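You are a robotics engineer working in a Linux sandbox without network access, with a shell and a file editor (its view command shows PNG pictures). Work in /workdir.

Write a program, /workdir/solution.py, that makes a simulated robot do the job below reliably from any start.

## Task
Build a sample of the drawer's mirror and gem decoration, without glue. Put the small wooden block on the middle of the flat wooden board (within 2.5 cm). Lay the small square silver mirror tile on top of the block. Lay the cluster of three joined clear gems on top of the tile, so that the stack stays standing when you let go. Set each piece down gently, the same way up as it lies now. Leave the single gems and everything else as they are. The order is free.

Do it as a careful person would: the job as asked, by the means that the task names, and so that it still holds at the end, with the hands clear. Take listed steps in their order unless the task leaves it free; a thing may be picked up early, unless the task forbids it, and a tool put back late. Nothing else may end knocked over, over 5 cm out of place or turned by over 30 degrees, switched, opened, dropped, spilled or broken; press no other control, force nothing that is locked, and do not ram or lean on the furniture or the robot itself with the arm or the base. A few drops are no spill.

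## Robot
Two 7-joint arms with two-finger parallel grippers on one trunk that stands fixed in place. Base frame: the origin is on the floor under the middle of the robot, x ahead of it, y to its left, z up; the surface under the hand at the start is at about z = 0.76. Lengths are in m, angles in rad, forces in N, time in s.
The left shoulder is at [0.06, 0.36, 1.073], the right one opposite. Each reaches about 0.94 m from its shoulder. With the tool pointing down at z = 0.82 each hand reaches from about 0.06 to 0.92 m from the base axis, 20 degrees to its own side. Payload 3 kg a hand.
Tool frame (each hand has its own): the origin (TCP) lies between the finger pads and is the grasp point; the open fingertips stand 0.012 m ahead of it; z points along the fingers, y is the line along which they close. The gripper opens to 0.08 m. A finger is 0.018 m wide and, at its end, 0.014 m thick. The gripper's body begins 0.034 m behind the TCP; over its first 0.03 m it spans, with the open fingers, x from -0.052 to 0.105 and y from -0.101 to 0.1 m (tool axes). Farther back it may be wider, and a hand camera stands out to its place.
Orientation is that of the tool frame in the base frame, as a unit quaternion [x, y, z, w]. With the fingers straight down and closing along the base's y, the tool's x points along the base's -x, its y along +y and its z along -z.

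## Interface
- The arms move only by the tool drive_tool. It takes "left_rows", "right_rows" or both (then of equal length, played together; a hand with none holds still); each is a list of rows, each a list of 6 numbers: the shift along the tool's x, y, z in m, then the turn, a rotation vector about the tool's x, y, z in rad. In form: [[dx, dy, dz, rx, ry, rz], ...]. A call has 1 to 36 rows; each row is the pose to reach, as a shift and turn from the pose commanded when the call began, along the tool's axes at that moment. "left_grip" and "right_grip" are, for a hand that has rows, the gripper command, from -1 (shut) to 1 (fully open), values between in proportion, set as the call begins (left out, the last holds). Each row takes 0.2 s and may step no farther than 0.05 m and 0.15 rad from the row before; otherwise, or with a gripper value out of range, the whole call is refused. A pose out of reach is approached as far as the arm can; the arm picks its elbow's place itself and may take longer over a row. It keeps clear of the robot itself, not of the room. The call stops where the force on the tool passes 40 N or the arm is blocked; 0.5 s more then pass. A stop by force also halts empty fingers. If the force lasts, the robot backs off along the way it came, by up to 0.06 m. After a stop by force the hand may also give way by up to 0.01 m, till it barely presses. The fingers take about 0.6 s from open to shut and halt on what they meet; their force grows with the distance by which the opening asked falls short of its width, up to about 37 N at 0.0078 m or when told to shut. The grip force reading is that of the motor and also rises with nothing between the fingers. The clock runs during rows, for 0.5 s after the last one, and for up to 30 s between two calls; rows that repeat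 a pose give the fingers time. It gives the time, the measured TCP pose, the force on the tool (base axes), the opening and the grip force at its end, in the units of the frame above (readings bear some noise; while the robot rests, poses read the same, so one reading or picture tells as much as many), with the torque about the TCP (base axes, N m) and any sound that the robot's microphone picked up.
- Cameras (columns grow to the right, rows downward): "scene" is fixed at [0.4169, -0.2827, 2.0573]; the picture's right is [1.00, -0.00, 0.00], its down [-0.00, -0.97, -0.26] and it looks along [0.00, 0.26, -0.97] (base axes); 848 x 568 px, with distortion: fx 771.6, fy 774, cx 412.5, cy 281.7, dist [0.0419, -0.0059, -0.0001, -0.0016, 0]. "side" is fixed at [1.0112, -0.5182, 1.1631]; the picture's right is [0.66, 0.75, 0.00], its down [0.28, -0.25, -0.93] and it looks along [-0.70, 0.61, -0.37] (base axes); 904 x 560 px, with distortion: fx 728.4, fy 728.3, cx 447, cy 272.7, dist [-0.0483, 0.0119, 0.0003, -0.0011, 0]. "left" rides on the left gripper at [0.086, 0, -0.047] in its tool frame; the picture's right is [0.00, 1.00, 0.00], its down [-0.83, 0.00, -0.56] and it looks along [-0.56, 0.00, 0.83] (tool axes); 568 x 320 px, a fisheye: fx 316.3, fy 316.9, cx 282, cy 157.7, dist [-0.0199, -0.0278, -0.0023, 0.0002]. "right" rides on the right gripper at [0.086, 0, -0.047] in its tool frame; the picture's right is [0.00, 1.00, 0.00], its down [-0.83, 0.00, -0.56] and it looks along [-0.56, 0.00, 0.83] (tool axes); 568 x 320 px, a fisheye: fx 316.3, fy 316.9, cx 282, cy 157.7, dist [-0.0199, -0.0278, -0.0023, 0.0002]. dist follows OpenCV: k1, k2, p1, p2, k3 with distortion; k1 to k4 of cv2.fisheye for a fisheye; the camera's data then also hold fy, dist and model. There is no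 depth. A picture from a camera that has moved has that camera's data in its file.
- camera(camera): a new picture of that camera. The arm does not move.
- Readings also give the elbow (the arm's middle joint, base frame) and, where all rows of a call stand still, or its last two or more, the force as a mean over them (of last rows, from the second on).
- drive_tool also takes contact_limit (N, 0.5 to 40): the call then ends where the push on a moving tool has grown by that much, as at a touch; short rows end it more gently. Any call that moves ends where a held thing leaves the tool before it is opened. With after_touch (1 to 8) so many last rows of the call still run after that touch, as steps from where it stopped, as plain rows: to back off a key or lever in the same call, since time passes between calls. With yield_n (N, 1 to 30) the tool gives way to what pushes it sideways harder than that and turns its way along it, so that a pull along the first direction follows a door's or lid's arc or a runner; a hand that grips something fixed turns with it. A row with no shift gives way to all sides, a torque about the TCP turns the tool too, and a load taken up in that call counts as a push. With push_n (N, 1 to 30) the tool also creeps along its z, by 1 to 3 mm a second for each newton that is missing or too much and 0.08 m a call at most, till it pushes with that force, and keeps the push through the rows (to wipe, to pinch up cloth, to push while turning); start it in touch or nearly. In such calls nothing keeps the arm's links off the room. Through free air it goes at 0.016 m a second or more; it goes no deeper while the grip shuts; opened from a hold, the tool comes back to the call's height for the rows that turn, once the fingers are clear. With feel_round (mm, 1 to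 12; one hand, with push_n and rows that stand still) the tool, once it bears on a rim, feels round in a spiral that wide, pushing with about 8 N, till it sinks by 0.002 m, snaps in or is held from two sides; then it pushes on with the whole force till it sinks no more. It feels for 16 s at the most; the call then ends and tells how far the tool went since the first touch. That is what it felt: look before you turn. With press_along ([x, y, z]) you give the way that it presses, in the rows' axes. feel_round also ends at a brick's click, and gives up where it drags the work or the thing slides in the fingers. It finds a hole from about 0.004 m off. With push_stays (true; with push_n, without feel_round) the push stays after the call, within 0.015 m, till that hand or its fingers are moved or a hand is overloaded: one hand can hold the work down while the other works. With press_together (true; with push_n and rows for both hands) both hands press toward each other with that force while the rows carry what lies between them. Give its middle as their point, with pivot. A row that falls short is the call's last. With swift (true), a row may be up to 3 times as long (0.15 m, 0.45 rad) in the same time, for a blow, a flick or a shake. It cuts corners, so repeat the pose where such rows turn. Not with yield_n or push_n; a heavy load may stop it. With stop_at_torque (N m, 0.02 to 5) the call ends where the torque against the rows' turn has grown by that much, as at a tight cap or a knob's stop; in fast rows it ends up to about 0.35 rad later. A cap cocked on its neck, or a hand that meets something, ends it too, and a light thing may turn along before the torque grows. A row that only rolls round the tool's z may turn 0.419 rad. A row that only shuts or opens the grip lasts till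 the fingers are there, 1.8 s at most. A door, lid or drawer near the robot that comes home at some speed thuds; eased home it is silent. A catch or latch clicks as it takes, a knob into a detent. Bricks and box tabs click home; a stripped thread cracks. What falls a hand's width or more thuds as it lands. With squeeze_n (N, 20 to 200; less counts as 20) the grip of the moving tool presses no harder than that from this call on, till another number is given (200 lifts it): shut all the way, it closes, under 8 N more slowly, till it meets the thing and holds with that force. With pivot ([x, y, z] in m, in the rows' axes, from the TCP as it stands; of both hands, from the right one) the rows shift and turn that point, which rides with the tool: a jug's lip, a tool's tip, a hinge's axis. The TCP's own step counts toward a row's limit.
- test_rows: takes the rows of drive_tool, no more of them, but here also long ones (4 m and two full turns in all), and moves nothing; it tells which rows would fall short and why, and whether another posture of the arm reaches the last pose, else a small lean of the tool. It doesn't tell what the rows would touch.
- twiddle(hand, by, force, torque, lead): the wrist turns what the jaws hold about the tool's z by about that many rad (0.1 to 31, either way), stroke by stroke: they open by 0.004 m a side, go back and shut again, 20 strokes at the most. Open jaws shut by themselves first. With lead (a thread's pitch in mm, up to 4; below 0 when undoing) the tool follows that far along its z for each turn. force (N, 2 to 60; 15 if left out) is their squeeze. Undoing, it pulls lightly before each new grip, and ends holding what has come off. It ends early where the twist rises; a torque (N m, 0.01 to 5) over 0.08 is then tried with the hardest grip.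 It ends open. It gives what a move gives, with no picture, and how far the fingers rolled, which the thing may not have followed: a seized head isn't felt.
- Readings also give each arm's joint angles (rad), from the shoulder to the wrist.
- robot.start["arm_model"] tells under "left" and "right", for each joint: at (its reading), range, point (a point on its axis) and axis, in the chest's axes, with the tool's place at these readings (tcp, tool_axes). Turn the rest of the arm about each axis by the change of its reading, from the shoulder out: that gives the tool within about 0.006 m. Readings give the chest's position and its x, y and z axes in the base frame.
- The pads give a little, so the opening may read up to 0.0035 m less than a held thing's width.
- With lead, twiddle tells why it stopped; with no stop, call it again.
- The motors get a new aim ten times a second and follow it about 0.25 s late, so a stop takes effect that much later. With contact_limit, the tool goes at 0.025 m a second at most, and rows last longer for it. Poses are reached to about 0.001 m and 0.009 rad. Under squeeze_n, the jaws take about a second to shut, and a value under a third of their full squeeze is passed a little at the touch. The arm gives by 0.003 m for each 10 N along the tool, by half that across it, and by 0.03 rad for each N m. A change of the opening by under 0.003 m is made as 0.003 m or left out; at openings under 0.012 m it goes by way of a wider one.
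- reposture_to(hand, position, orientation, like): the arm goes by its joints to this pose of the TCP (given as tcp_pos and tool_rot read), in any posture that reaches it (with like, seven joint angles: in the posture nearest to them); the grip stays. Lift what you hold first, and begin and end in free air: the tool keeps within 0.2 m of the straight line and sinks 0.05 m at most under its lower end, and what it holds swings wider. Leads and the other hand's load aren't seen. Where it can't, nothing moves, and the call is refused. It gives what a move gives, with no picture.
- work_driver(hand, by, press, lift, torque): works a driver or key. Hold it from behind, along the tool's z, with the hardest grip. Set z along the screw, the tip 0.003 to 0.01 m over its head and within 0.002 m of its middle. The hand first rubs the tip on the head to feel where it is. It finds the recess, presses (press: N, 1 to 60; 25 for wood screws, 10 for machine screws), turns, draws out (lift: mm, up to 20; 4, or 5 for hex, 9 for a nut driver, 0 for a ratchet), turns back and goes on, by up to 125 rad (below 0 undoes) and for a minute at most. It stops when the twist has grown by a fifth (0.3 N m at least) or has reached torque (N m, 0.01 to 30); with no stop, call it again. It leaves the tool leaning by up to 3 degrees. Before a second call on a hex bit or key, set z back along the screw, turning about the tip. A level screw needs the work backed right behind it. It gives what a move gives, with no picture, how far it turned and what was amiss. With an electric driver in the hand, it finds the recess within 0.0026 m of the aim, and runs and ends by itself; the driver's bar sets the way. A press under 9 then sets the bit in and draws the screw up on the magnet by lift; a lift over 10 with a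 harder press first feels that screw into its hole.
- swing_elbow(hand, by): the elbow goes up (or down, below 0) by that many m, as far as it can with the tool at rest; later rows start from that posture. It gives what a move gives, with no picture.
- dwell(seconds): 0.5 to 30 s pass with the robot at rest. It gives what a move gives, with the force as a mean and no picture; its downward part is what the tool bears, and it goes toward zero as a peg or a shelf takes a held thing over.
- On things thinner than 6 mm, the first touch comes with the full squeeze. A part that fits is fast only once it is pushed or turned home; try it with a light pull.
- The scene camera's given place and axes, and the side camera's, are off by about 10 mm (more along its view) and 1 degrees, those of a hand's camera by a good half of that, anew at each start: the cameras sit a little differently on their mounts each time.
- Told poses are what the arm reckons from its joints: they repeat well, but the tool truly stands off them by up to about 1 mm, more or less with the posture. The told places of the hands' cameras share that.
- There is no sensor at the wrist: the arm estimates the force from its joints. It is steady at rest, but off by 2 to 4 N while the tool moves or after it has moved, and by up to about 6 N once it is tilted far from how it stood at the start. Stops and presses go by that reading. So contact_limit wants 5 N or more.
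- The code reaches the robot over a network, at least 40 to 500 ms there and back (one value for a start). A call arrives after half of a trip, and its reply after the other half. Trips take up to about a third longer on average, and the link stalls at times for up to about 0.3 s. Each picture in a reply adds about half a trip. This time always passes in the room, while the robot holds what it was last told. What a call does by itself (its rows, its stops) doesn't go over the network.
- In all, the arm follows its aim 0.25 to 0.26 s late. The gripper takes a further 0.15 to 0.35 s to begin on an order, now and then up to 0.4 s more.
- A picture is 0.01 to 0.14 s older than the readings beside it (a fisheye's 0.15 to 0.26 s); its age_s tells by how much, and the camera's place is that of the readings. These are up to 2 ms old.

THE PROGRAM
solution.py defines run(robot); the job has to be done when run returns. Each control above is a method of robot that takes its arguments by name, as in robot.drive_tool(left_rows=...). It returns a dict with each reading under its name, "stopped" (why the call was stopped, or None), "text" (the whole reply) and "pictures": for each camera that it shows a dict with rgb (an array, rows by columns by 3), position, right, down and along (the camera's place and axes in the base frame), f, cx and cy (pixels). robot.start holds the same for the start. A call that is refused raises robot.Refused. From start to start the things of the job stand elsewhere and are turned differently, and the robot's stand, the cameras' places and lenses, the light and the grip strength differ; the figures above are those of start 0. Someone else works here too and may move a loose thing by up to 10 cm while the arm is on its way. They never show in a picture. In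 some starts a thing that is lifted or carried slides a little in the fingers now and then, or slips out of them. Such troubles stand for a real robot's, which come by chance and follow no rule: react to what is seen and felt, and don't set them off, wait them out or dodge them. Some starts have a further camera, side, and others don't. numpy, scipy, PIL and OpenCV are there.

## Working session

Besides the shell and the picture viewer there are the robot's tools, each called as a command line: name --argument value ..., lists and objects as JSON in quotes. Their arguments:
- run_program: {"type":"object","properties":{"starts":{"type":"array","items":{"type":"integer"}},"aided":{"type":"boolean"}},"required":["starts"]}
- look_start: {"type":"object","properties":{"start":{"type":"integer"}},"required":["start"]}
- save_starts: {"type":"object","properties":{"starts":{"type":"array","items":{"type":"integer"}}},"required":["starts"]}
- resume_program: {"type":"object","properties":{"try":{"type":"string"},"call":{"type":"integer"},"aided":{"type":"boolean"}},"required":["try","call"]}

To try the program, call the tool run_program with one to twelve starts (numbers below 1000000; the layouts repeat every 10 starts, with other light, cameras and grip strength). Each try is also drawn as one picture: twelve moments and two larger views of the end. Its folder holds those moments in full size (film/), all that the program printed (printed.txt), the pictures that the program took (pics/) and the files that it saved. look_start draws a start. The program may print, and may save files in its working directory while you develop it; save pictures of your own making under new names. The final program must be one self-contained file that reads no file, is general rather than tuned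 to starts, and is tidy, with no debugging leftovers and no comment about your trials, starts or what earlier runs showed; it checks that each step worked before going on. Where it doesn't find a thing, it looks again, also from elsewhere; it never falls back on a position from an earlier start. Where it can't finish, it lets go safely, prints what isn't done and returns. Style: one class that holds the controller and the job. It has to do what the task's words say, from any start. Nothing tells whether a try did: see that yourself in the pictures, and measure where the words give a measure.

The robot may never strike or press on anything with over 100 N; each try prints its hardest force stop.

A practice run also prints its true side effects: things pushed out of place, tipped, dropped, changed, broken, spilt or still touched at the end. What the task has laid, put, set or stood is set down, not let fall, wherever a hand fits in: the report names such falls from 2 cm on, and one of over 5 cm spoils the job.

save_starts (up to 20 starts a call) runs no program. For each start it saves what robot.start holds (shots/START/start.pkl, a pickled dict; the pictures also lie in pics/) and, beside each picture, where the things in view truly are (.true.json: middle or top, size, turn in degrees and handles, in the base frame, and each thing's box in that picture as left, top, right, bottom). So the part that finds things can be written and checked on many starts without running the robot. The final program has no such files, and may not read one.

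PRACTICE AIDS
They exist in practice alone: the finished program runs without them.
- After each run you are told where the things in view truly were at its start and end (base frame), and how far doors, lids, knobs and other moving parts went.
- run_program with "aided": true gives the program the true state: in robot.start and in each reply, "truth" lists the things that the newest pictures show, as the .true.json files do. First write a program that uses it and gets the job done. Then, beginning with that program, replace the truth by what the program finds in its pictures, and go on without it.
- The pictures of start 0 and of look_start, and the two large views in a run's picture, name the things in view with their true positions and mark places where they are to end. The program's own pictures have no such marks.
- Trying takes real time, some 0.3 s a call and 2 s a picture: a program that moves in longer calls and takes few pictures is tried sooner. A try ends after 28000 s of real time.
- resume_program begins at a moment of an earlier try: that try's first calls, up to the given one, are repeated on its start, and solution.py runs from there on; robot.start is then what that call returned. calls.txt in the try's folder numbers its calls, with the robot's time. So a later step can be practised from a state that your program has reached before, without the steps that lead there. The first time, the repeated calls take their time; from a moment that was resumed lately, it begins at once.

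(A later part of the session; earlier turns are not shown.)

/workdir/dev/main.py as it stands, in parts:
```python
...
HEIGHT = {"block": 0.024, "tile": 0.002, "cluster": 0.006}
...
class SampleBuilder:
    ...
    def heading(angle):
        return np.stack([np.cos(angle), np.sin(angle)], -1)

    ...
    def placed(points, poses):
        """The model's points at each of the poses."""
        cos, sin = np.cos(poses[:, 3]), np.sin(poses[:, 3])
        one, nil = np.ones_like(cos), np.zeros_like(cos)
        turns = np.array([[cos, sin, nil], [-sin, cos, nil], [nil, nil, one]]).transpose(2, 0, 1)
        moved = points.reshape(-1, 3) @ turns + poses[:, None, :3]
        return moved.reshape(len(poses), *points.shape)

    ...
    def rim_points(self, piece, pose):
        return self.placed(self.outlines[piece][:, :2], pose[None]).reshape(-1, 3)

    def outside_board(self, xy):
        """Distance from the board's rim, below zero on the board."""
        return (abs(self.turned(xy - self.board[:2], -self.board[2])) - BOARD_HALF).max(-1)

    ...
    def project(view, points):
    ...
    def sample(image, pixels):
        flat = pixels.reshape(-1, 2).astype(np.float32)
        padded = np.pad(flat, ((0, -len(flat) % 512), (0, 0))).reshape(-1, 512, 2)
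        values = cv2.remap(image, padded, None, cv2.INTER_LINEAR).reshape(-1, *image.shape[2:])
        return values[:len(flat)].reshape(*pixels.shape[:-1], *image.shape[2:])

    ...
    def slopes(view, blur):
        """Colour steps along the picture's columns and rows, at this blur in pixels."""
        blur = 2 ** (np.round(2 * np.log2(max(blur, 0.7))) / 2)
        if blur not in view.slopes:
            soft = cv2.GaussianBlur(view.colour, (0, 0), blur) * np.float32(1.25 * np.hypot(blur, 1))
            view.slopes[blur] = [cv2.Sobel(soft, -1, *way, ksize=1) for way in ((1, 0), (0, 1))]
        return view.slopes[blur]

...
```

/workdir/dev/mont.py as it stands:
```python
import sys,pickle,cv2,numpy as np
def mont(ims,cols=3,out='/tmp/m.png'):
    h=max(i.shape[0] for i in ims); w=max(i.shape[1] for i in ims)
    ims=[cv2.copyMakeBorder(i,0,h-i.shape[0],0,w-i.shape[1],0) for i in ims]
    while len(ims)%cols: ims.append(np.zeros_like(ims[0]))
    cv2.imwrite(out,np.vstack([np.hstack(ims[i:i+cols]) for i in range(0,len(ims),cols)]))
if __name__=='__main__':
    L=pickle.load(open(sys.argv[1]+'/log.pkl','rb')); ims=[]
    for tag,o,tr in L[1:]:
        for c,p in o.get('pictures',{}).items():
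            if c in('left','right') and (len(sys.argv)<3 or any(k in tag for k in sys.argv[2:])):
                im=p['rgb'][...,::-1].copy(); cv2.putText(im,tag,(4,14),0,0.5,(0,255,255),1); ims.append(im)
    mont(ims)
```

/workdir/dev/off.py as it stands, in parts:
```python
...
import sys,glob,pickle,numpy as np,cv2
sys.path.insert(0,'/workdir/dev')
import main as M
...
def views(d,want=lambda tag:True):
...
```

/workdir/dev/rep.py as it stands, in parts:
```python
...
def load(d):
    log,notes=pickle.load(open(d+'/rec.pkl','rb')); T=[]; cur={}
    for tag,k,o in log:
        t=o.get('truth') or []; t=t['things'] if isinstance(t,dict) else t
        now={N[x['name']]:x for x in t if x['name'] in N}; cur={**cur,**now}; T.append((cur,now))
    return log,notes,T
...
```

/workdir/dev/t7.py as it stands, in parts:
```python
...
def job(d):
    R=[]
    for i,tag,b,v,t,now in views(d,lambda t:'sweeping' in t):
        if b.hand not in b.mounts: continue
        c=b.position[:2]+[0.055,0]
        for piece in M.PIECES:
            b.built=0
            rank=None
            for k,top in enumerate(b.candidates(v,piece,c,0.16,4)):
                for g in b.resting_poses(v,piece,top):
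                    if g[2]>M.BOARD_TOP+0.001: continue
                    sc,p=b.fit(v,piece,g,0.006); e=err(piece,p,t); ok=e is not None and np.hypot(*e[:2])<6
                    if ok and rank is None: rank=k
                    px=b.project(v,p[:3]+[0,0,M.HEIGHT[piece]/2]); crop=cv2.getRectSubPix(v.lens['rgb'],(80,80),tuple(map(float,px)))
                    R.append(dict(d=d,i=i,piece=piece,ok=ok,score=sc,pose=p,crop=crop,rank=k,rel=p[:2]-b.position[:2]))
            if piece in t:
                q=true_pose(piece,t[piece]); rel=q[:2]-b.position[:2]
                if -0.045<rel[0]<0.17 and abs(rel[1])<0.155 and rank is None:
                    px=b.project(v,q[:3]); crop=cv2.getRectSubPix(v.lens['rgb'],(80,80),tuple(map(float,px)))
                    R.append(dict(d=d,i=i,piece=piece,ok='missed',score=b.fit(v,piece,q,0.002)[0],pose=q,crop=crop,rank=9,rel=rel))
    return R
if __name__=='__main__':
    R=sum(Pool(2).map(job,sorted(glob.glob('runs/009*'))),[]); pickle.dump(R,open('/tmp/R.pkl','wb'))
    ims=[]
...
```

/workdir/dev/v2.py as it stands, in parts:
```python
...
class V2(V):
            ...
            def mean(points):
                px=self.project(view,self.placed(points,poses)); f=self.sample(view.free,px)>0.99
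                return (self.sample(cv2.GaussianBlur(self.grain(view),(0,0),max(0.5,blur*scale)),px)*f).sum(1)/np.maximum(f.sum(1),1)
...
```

View /tmp/m.png

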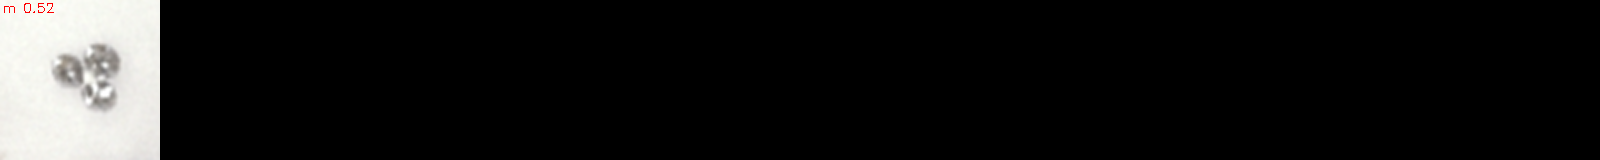

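```bash
cd /workdir; python - <<'E'
s=open('dev/t7.py').read()
s=s.replace("R=sum(Pool(2).map(job,sorted(glob.glob('runs/009*'))),[]); pickle.dump(R,open('/tmp/R.pkl','wb'))","""if len(sys.argv)>1: R=sum(Pool(2).map(job,sorted(glob.glob('runs/009*'))),[]); pickle.dump(R,open('/tmp/R.pkl','wb'))
    R=pickle.load(open('/tmp/R.pkl','rb'))
    for r in R: r['ok']=r['ok'] if r['ok']=='missed' else bool(r['ok'])""")
open('dev/t7.py','w').write(s)
E
python dev/t7.py
```

```text
block true 20 [0.65 0.66 0.73 0.78 0.84 0.84 0.85 0.85] 0.8826186725678553 ranks [14  5  1] false [0.83 0.8  0.79 0.79 0.78 0.78 0.78 0.78 0.78 0.76 0.76 0.74] >.48: 250 missed []
tile true 18 [0.42 0.44 0.45 0.45 0.53 0.54 0.56 0.61] 0.6382920080255464 ranks [17  1] false [1.   1.   0.99 0.98 0.96 0.96 0.95 0.95 0.94 0.94 0.94 0.94] >.48: 443 missed []
cluster true 26 [0.59 0.69 0.7  0.71 0.72 0.73 0.73 0.73] 0.7607142233672477 ranks [26] false [0.78 0.74 0.73 0.72 0.72 0.72 0.71 0.71 0.7  0.7  0.7  0.7 ] >.48: 132 missed [(np.float64(0.52), array([ 0.06, -0.13]))]
```

View /tmp/m.png

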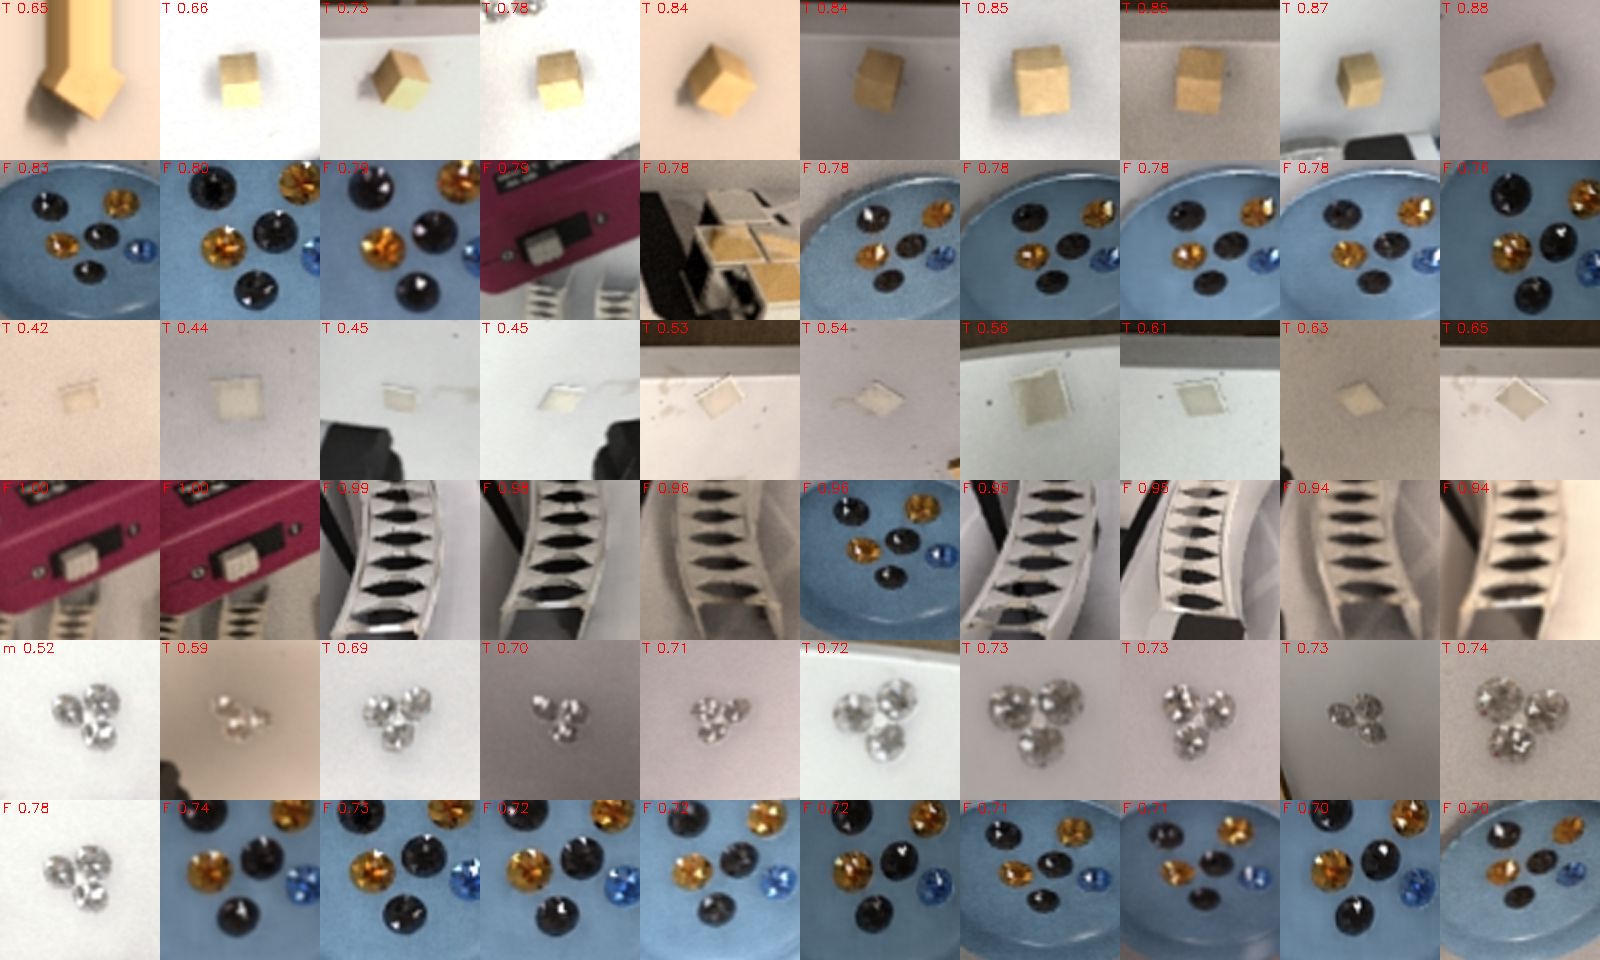

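```bash
cd /workdir; cat > dev/t8.py <<'E'
import sys; sys.path.insert(0,'/workdir/dev')
from off import *
R=pickle.load(open('/tmp/R.pkl','rb'))
for r in R: r['ok']=r['ok'] if r['ok']=='missed' else bool(r['ok'])
for d in sorted({r['d'] for r in R}):
    for i,tag,b,v,t,now in views(d,lambda t:'sweeping' in t):
        col=v.colour.copy(); br=col[...,0]>0; col[...,2]-=np.median(col[...,2][br&(col[...,1]<0.15)])
        gx,gy=b.slopes(v,1.0); g=np.sqrt((gx**2+gy**2).sum(-1))
        soft=cv2.GaussianBlur(col,(0,0),1.5)
        for r in R:
            if r['d']!=d or r['i']!=i or r['score']<0.35: continue
            p=r['pose']; piece=r['piece']; r0={'block':.021,'tile':.021,'cluster':.026}[piece]
            xy=(p[:2]+(r0+np.linspace(0,0.014,5))[:,None,None]*b.heading(np.arange(36)*np.pi/18)).reshape(-1,2)
            px=b.project(v,np.c_[xy,np.full(len(xy),p[2])]); free=v.free.copy()
            hull=cv2.convexHull(np.round(b.project(v,b.rim_points(piece,p))).astype(np.int32)); cv2.fillConvexPoly(free,hull,0); cv2.polylines(free,[hull],True,0,5)
            seen=b.sample(free,px)>0.99; c=b.sample(soft,px)[seen]; gg=b.sample(g,px)[seen]; onb=b.outside_board(xy)[seen]<0.003
            tab=(abs(c[:,1]-0.03)<0.15)&(abs(c[:,2])<0.06)&(c[:,0]>-0.8)
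            r['smooth']=np.mean(gg<0.12); r['tab']=np.mean(tab|onb); r['bare']=np.mean((tab&(gg<0.12))|onb); r['n']=seen.mean()
            face=b.placed(b.outlines[piece][:,1]*[.6,.6,0]+[0,0,M.HEIGHT[piece]],p[None])[0]; fp=b.project(v,face)
            r['in']=np.mean(b.sample(g,fp)>0.15); r['inc']=b.sample(soft,fp).mean(0)
pickle.dump(R,open('/tmp/R2.pkl','wb'))
ims=[]
for piece in M.PIECES:
    S=[r for r in R if r['piece']==piece and 'bare' in r]; tr=[r for r in S if r['ok'] is True]
    for k in('bare','in'): print(piece,k,np.sort([r[k] for r in tr]))
    print(' colour',np.min([r['inc'] for r in tr],0),np.max([r['inc'] for r in tr],0))
    fa=sorted([r for r in S if r['ok'] is False],key=lambda r:-(r['score']-max(0,0.8-r['bare'])))
    for r in fa[:20]:
        im=cv2.resize(r['crop'][...,::-1],None,fx=2,fy=2,interpolation=cv2.INTER_CUBIC); cv2.putText(im,'%.2f b%.2f i%.2f'%(r['score'],r['bare'],r['in']),(2,12),0,0.45,(0,0,255),1); ims.append(im)
mont(ims,10)
print([(r['d'],r['i']) for r in R if r['ok']=='missed'])
E
python dev/t8.py 2>&1 | grep -v Warn | tail -20
```

```text
block bare [0.51 0.64 0.67 0.69 0.74 0.8  0.82 0.86 0.88 0.94 0.94 0.94 0.96 0.97 0.97 0.97 0.99 1.   1.   1.  ]
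block in [0.  0.  0.  0.  0.  0.  0.  0.  0.  0.  0.  0.  0.  0.  0.  0.  0.  0.  0.3 0.4]
 colour [-0.31  0.24  0.05] [0.   0.47 0.12]
tile bare [0.64 0.68 0.74 0.84 0.87 0.89 1.   1.   1.   1.   1.   1.   1.   1.   1.   1.   1.   1.  ]
tile in [0.   0.   0.   0.   0.   0.   0.   0.   0.   0.   0.   0.   0.   0.   0.   0.   0.   0.19]
 colour [-0.53  0.07  0.01] [-0.01  0.2   0.03]
cluster bare [0.83 0.89 0.98 0.99 1.   1.   1.   1.   1.   1.   1.   1.   1.   1.   1.   1.   1.   1.   1.   1.   1.   1.   1.   1.   1.   1.  ]
cluster in [0.71 0.71 0.75 0.79 0.79 0.79 0.79 0.79 0.79 0.79 0.83 0.83 0.83 0.83 0.83 0.88 0.88 0.88 0.88 0.88 0.92 0.92 0.92 0.92 0.96 1.  ]
 colour [-0.48  0.03 -0.03] [-0.18  0.17  0.01]
[('runs/009_start14', 30)]
```

View /tmp/m.png

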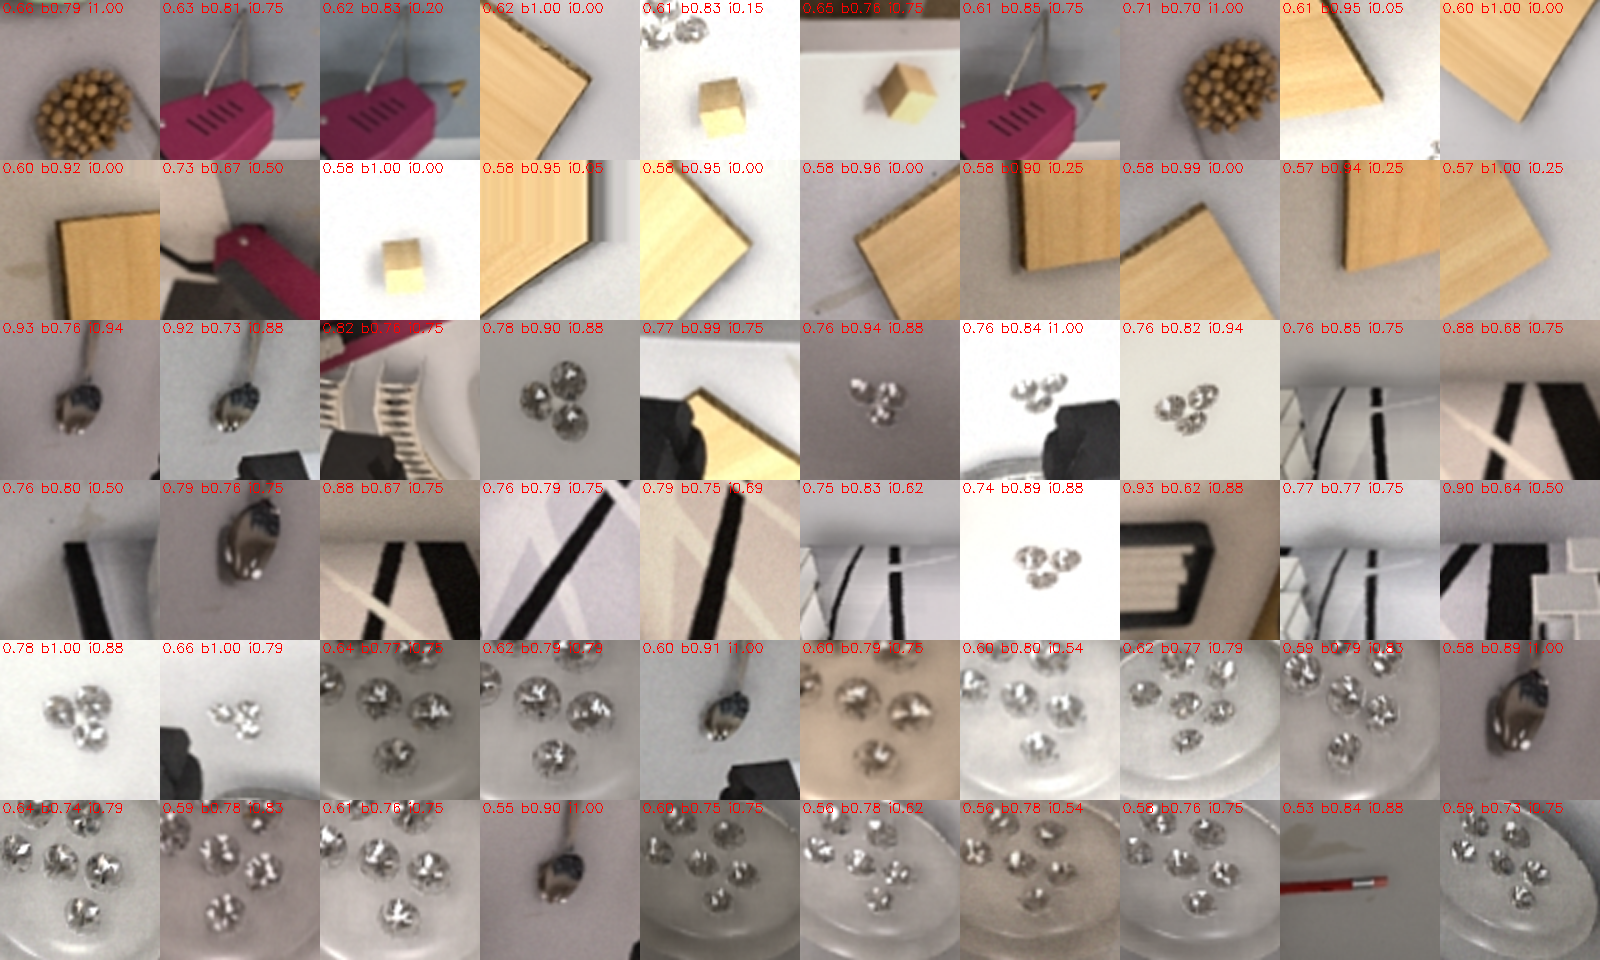

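```bash
cd /workdir; wc -l dev/main.py; sed -n 1,420p dev/main.py
```

```text
954 dev/main.py
"""Stack a wooden block, a mirror tile and a gem cluster on the middle of a wooden board.

The pose of a piece is [x, y, height of its underside, yaw] in the base frame; that of the
board is [x, y, yaw]. A step that fails raises RuntimeError, and the job goes on from what
the cameras show next.
"""

from collections import Counter
from types import SimpleNamespace

import cv2
import numpy as np
from scipy.optimize import least_squares
from scipy.spatial.transform import Rotation

# The things of the job.
TABLE = 0.76
BOARD_HALF = np.array([0.100, 0.055])
BOARD_TOP = TABLE + 0.009
PIECES = ("block", "tile", "cluster")
HEIGHT = {"block": 0.024, "tile": 0.002, "cluster": 0.006}
WIDTH = {"block": 0.022, "tile": 0.024, "cluster": 0.036}
SYMMETRY = {"block": np.pi / 2, "tile": np.pi / 2, "cluster": 2 * np.pi / 3}
GEM_RADIUS, GEM_OFFSET = 0.010, 0.0118
GEM_ANGLES = np.arange(3) * 2 * np.pi / 3

# Where they are to end.
GOAL_LEVEL = {"block": BOARD_TOP, "tile": BOARD_TOP + 0.024, "cluster": BOARD_TOP + 0.026}
TOLERANCE = {"block": 0.012, "tile": 0.006, "cluster": 0.006}

# The robot.
SIDE = {"left": 1, "right": -1}
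POINT_DOWN = Rotation.from_quat([0, 1, 0, 0])
FINGERTIP = 0.012
FULL_OPENING = 0.08
GRASP_HEIGHT = {"block": 0.012, "tile": 0.0, "cluster": 0.0}
SAFE_Z = 0.97
CARRY_LEVEL = TABLE + 0.016
WORK_CENTRE, WORK_REACH = np.array([0.56, 0.0]), np.array([0.32, 0.62])

GOOD_MATCH = 0.48
MAX_ROUNDS = 14


class SampleBuilder:
    """Controller and job."""

    def __init__(self, robot):
        self.robot = robot
        self.readings = robot.start
        self.hand = "left"
        self.yaw = 0.0
        self.asked_opening = FULL_OPENING
        self.mounts = {}
        self.neutral = {}
        self.outlines = {piece: self.outline(piece) for piece in PIECES}
        self.scene = None
        self.board = None
        self.where = {}
        self.built = 0
        self.held = None
        self.blocked_grasps = []
        self.failures = Counter()

    # ---------------------------------------------------------------- geometry

    @staticmethod
    def wrap(angle, period):
        return (angle + period / 2) % period - period / 2

    @staticmethod
    def heading(angle):
        return np.stack([np.cos(angle), np.sin(angle)], -1)

    @staticmethod
    def turned(vectors, angle):
        cos, sin = np.cos(angle), np.sin(angle)
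        return np.asarray(vectors) @ np.array([[cos, sin], [-sin, cos]])

    @staticmethod
    def placed(points, poses):
        """The model's points at each of the poses."""
        cos, sin = np.cos(poses[:, 3]), np.sin(poses[:, 3])
        one, nil = np.ones_like(cos), np.zeros_like(cos)
        turns = np.array([[cos, sin, nil], [-sin, cos, nil], [nil, nil, one]]).transpose(2, 0, 1)
        moved = points.reshape(-1, 3) @ turns + poses[:, None, :3]
        return moved.reshape(len(poses), *points.shape)

    def gem_rings(self, radius, z, span):
        """Points on the outer arc of each of the cluster's three gems."""
        arcs = self.heading(GEM_ANGLES[:, None] + np.linspace(-span, span, 9))
        xy = GEM_OFFSET * self.heading(GEM_ANGLES)[:, None] + radius * arcs
        return np.dstack([xy, np.full(xy.shape[:2], z)])

    def outline(self, piece):
        """A piece's edges as (start, end, normal, normal); one shows if either face does."""
        up = np.array([0, 0, 1.0])
        if piece == "cluster":
            rings = self.gem_rings(GEM_RADIUS, 0.001, 2.1)
            return np.array([(a, b, up, up) for ring in rings for a, b in zip(ring, ring[1:])])
        edges = []
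        for out in np.array([(1.0, 0, 0), (0, 1, 0), (-1, 0, 0), (0, -1, 0)]):
            along = np.cross(up, out)
            if piece == "block":
                rims = ((0.011, HEIGHT[piece], up), (0.011, 0.0, out))
                corner = 0.011 * (out + along)
                edges.append((corner + 0.002 * up, corner + 0.022 * up, out, along))
            else:
                rims = ((0.012, 0.001, up), (0.0106, HEIGHT[piece], up))
            for half, z, normal in rims:
                middle = half * out + z * up
                edges += [(middle, middle + s * half * along, normal, normal) for s in (-0.9, 0.9)]
        return np.array(edges)

    def rim_points(self, piece, pose):
        return self.placed(self.outlines[piece][:, :2], pose[None]).reshape(-1, 3)

    def outside_board(self, xy):
        """Distance from the board's rim, below zero on the board."""
        return (abs(self.turned(xy - self.board[:2], -self.board[2])) - BOARD_HALF).max(-1)

    def outside_piece(self, piece, xy):
        pose = self.where[piece]
        local = self.turned(xy - pose[:2], -pose[3])
        if piece != "cluster":
            return abs(local).max(-1) - WIDTH[piece] / 2
        gems = GEM_OFFSET * self.heading(GEM_ANGLES)
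        return np.linalg.norm(local[..., None, :] - gems, axis=-1).min(-1) - GEM_RADIUS

    def clearance(self, xy, level, piece):
        """Least distance from the points to the board and other pieces that rise above level."""
        gaps = [self.outside_piece(other, xy).min() for other, pose in self.where.items()
                if other != piece and pose[2] + HEIGHT[other] > level + 0.001]
        if level < BOARD_TOP - 0.001:
            gaps.append(self.outside_board(xy).min())
        return min(gaps, default=1.0)

    def stack_middle(self):
        """Where the next piece belongs."""
        if not self.built:
            return self.board[:2]
        return np.mean([self.where[piece][:2] for piece in PIECES[:self.built]], axis=0)

    def shift_stack(self, shift):
        for piece in PIECES[:self.built]:
            self.where[piece][:2] += shift

    # ---------------------------------------------------------------- arms

    def reading(self, name):
        return np.array(self.readings[f"{self.hand}_{name}"])

    @property
    def position(self):
        return self.reading("tcp_pos")

    def send(self, rows, **options):
        """Play rows with the working hand; tells why they stopped early, if they did."""
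        options[f"{self.hand}_rows"] = np.asarray(rows, float).tolist()
        self.readings = self.robot.drive_tool(**options)
        return self.readings["stopped"]

    def drive(self, target, yaw=None, step=0.04, settle=1, **options):
        """Go straight to target with the fingers pointing down."""
        if yaw is not None:
            self.yaw = yaw
        to_tool = Rotation.from_quat(self.reading("tool_rot")).inv()
        shift = to_tool.apply(np.asarray(target) - self.position)
        turn = (to_tool * Rotation.from_euler("z", self.yaw) * POINT_DOWN).as_rotvec()
        count = np.ceil(max(np.linalg.norm(shift) / step, np.linalg.norm(turn) / 0.12, 1))
        count = min(count, 36 - settle)
        shares = np.minimum(np.arange(1, count + settle + 1) / count, 1)
        return self.send(shares[:, None] * np.r_[shift, turn], **options)

    def move(self, target, yaw=None, **options):
        """Like drive, but the hand has to get there."""
        for _ in range(2):
            stopped = self.drive(target, yaw, **options)
            if stopped:
                raise RuntimeError(f"the {self.hand} hand was stopped on its way")
            if np.linalg.norm(target - self.position) < 0.004:
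                return
        raise RuntimeError(f"the {self.hand} hand does not reach {np.round(target, 2)}")

    def travel(self, xy, z, yaw=0.0):
        """Take the empty hand somewhere: up first, across, and down ready to stop at a touch."""
        here = self.position
        near = np.linalg.norm(xy - here[:2]) < 0.08
        cruise = max(z, here[2] if near else SAFE_Z)
        if cruise > here[2] + 0.005:
            self.move(np.r_[here[:2], cruise], settle=0)
        if abs(yaw - self.yaw) > 2.5:
            self.move(self.position, 0.0, settle=0)
        if np.linalg.norm(xy - here[:2]) > 0.003 or abs(yaw - self.yaw) > 0.02:
            self.move(np.r_[xy, cruise], yaw)
        if cruise > z + 0.002:
            self.move(np.r_[xy, z], yaw, step=0.01, contact_limit=12)

    def feel_down(self, expected, leeway):
        """Sink till the tool bears on something within leeway of the expected height.

        Gives the height of the touch, or None. A touch at an odd height has to repeat.
        """
        xy, touch = self.position[:2], None
        upper, lower = expected + leeway + 0.001, expected - leeway - 0.003
        for _ in range(8):
            z = self.position[2]
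            far = z > upper + 0.003
            goal = upper if far else max(lower, z - 0.017)
            if self.drive(np.r_[xy, goal], step=0.003 if far else 0.0005, settle=0, contact_limit=5):
                z = self.position[2]
                if abs(z - expected) < 0.0012 or (touch is not None and touch - z < 0.0006):
                    return z if abs(z - expected) < leeway else None
                touch = z
            elif goal == lower:
                break
        return None

    def set_opening(self, opening):
        self.asked_opening = min(opening, FULL_OPENING)
        grip = {f"{self.hand}_grip": float(2 * self.asked_opening / FULL_OPENING - 1)}
        self.send(np.zeros((1, 6)), squeeze_n=20, **grip)

    def open_fully(self):
        if self.asked_opening < FULL_OPENING:
            self.set_opening(FULL_OPENING)

    def gripping(self):
        return (self.reading("width") > self.asked_opening + 0.0005
                and self.reading("gripper_force") > 2)

    def park(self):
        self.travel(np.array([0.30, 0.55 * SIDE[self.hand]]), 1.05)
        self.open_fully()

    def choose_hand(self, *places):
        """Work on with the hand that reaches these places best; the other one stays parked."""
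        stretch = {hand: max(np.linalg.norm(xy - [0.06, 0.36 * side]) for xy in places)
                   for hand, side in SIDE.items()}
        across = max(-SIDE[self.hand] * xy[1] for xy in places)
        best = min(stretch, key=stretch.get)
        if best != self.hand and (stretch[self.hand] > 0.74 or across > 0.2):
            self.park()
            self.hand = best

    # ---------------------------------------------------------------- pictures

    def look(self, camera=None):
        """Take a picture, by default with the working hand, and prepare it for measuring."""
        camera = camera or self.hand
        picture = self.robot.camera(camera=camera)["pictures"][camera]
        rgb = picture["rgb"].astype(np.float32)
        red, green, blue = np.moveaxis(np.log(rgb + 16), 2, 0)
        light, warm = (red + green + blue) / 3, red - blue
        bright = light > np.percentile(light, 60)
        neutral = np.percentile(warm[bright], 15)
        if camera == "scene" or self.position[2] > SAFE_Z - 0.02:
            self.neutral[camera] = neutral
        neutral = min(neutral, self.neutral.get(camera, neutral) + 0.05)
        view = SimpleNamespace(
            camera=camera, lens=picture, slopes={}, yellow=rgb[..., 0] - rgb[..., 2],
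            colour=np.dstack([light - np.median(light[bright]), warm - neutral,
                              green - (red + blue) / 2]),
            free=np.pad(np.ones_like(light[2:-2, 2:-2]), 2))
        view.grain = np.clip(np.hypot(*self.slopes(view, 0.7))[..., 0] / 0.2, 0, 1)
        self.remount(view, self.mounts.get(camera, np.zeros(6)))
        if camera == self.hand:
            self.mask_fingers(view)
        return view

    def look_from(self, xy, z, yaw=0.0):
        self.travel(xy, z, yaw)
        if z > TABLE + 0.07:
            self.open_fully()
        return self.look()

    def mask_fingers(self, view):
        tool = Rotation.from_quat(self.reading("tool_rot"))
        margin = 0.001 if view.camera in self.mounts else 0.006
        profile = ((-margin, 0.011 + margin), (0.014 + margin, 0.011 + margin),
                   (0.034 + margin, -0.03), (-margin, -0.03))
        for side in (-1, 1):
            corners = [(x, side * (self.reading("width") / 2 + y), z)
                       for x in (-0.008 - margin, 0.008 + margin) for y, z in profile]
            pixels = self.project(view, self.position + tool.apply(corners))
            cv2.fillConvexPoly(view.free, cv2.convexHull(np.round(pixels).astype(np.int32)), 0)

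    @staticmethod
    def remount(view, mount):
        """Correct the camera's told pose by a turn and a shift in its own axes."""
        axes = np.array([view.lens[name] for name in ("right", "down", "along")])
        view.axes = Rotation.from_rotvec(mount[:3]).as_matrix() @ axes
        view.origin = np.array(view.lens["position"]) + mount[3:] @ axes

    @staticmethod
    def project(view, points):
        x, y, z = np.moveaxis(((points - view.origin) @ view.axes.T).astype(np.float32), -1, 0)
        lens = view.lens
        k = [float(value) for value in lens["dist"]]
        if lens["model"] == "fisheye":
            radius = np.maximum(np.hypot(x, y), 1e-9)
            angle = np.minimum(np.arctan2(radius, z), 1.3)
            s = angle * angle
            gain = angle * (1 + s * (k[0] + s * (k[1] + s * (k[2] + s * k[3])))) / radius
        else:
            z = np.maximum(z, 1e-3)
            s = np.minimum((x * x + y * y) / (z * z), 1)
            gain = (1 + s * (k[0] + s * k[1])) / z
        return np.stack([lens["cx"] + lens["f"] * gain * x, lens["cy"] + lens["fy"] * gain * y], -1)

    @staticmethod
    def sample(image, pixels):
        flat = pixels.reshape(-1, 2).astype(np.float32)
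        padded = np.pad(flat, ((0, -len(flat) % 512), (0, 0))).reshape(-1, 512, 2)
        values = cv2.remap(image, padded, None, cv2.INTER_LINEAR).reshape(-1, *image.shape[2:])
        return values[:len(flat)].reshape(*pixels.shape[:-1], *image.shape[2:])

    @staticmethod
    def slopes(view, blur):
        """Colour steps along the picture's columns and rows, at this blur in pixels."""
        blur = 2 ** (np.round(2 * np.log2(max(blur, 0.7))) / 2)
        if blur not in view.slopes:
            soft = cv2.GaussianBlur(view.colour, (0, 0), blur) * np.float32(1.25 * np.hypot(blur, 1))
            view.slopes[blur] = [cv2.Sobel(soft, -1, *way, ksize=1) for way in ((1, 0), (0, 1))]
        return view.slopes[blur]

    def mean_at(self, view, image, points):
        """Mean of the image over the visible ones of each set of points."""
        pixels = self.project(view, points)
        seen = self.sample(view.free, pixels) > 0.99
        return (self.sample(image, pixels) * seen).sum(-1) / np.maximum(seen.sum(-1), 1)

    def top_view(self, view, centre, reach, cell, z):
        """The picture laid flat at height z: places, their colour, and which are visible."""
        counts = np.round(np.broadcast_to(reach, 2) / cell).astype(int)
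        x, y = np.meshgrid(*[c + cell * np.arange(-n, n + 1) for c, n in zip(centre, counts)])
        places = np.dstack([x, y, np.full_like(x, z)])
        pixels = self.project(view, places)
        seen = (self.sample(view.free, pixels) > 0.99).astype(np.float32)
        return places[..., :2], self.sample(view.colour, pixels), seen

    @staticmethod
    def woodiness(colour):
        warm = np.clip((colour[..., 1] - 0.1) / 0.25, 0, 1)
        return warm * np.clip((colour[..., 0] + 1.15) / 0.4, 0, 1)

    @staticmethod
    def mean_over(values, seen, shape):
        kernel = shape.astype(np.float32) / shape.sum()
        total, share = (cv2.filter2D(image, -1, kernel, borderType=cv2.BORDER_CONSTANT)
                        for image in (values * seen, seen))
        return total / np.maximum(share, 0.5)

    @staticmethod
    def peaks(score, places, count, apart):
        """Indices of the highest scores that lie apart from each other."""
        score, found = score.copy(), []
        for _ in range(count):
            found.append(np.unravel_index(score.argmax(), score.shape))
            score[np.linalg.norm(places - places[found[-1]], axis=-1) < apart] = -np.inf
        return found

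    # ---------------------------------------------------------------- seeing the board

    def board_guesses(self, view, centre, reach, count):
        """Poses at which a board-sized patch of wood stands out from its surroundings."""
        cell = 0.004
        places, colour, seen = self.top_view(view, centre, np.add(reach, 0.13), cell, BOARD_TOP)
        wood = self.woodiness(colour)
        window = np.dstack(np.meshgrid(*[cell * np.arange(-34, 35)] * 2))
        yaws, scores = np.radians(np.arange(0, 180, 5)), []
        for yaw in yaws:
            out = (abs(self.turned(window, -yaw)) - BOARD_HALF).max(-1)
            scores.append(self.mean_over(wood, seen, out < 0)
                          - self.mean_over(wood, seen, (out > 0) & (out < 0.02)))
        best, turn = np.max(scores, 0), np.argmax(scores, 0)
        best[(abs(places - centre) > reach).any(-1)] = -1
        return [np.r_[places[i], yaws[turn[i]]] for i in self.peaks(best, places, count, 0.12)]

    def board_rim(self, view, pose, slack):
        """Rays to where the wood ends near the board's rim, their sides, and the sides in view."""
        counts = (20, 36, 20, 36)
        normals, half = self.heading(pose[2] + np.arange(4) * np.pi / 2), np.tile(BOARD_HALF, 2)
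        side = np.repeat(np.arange(4), counts)
        along = np.concatenate([np.linspace(-0.92, 0.92, n) for n in counts]) * half[side - 1]
        rim = pose[:2] + normals[side] * half[side, None] + normals[side - 1] * along[:, None]
        steps = np.arange(-slack - 0.003, slack + 0.003, 0.0002)
        xy = rim[:, None] + steps[:, None] * normals[side, None]
        points = np.dstack([xy, np.full(xy.shape[:2], BOARD_TOP)])
        pixels = self.project(view, points)
        yellow = self.sample(cv2.GaussianBlur(view.yellow, (0, 0), 0.8), pixels)
        yellow = cv2.GaussianBlur(yellow, (13, 1), 2)
        seen = self.sample(cv2.erode(view.free, np.ones((7, 7))), pixels)[:, 4:-4] > 0.99
        drop = (yellow[:, :-8] - yellow[:, 8:]) * seen
        at = drop.argmax(1)
        good = (drop.max(1) > 12) & (at > 5) & (at < drop.shape[1] - 6)
        rays = (points[np.arange(len(at)), at + 4][good] - view.origin) @ view.axes.T
        return rays, side[good], side[seen.all(1)]

    def rim_misfit(self, view, pose, rim):
        rays, side = rim[0] @ view.axes, rim[1]
        xy = view.origin[:2] + rays[:, :2] * (BOARD_TOP - view.origin[2]) / rays[:, 2:]
        return ((xy - pose[:2]) * self.heading(pose[2] + side * np.pi / 2)).sum(1) - BOARD_HALF[side % 2]

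    def solve_board(self, views, rims, pose, mount=None):
        """The board's pose that fits the rims best; given a first guess of it, the mount as well."""
        def misfits(unknowns):
            if mount is not None:
                for view in views:
                    self.remount(view, unknowns[3:])
            errors = [self.rim_misfit(view, unknowns[:3], rim) / 0.0005 for view, rim in zip(views, rims)]
            return np.concatenate([*errors, (unknowns[:3] - pose) * [20, 20, 2], unknowns[3:] / 0.008])

        start = pose if mount is None else np.r_[pose, mount]
        unknowns = least_squares(misfits, start, loss="soft_l1", x_scale=0.01).x
        misfits(unknowns)
        return unknowns[:3], None if mount is None else unknowns[3:]

    def fit_board(self, view, pose):
        """The pose that best fits the rim near this one, and the rim points found on each side."""
```

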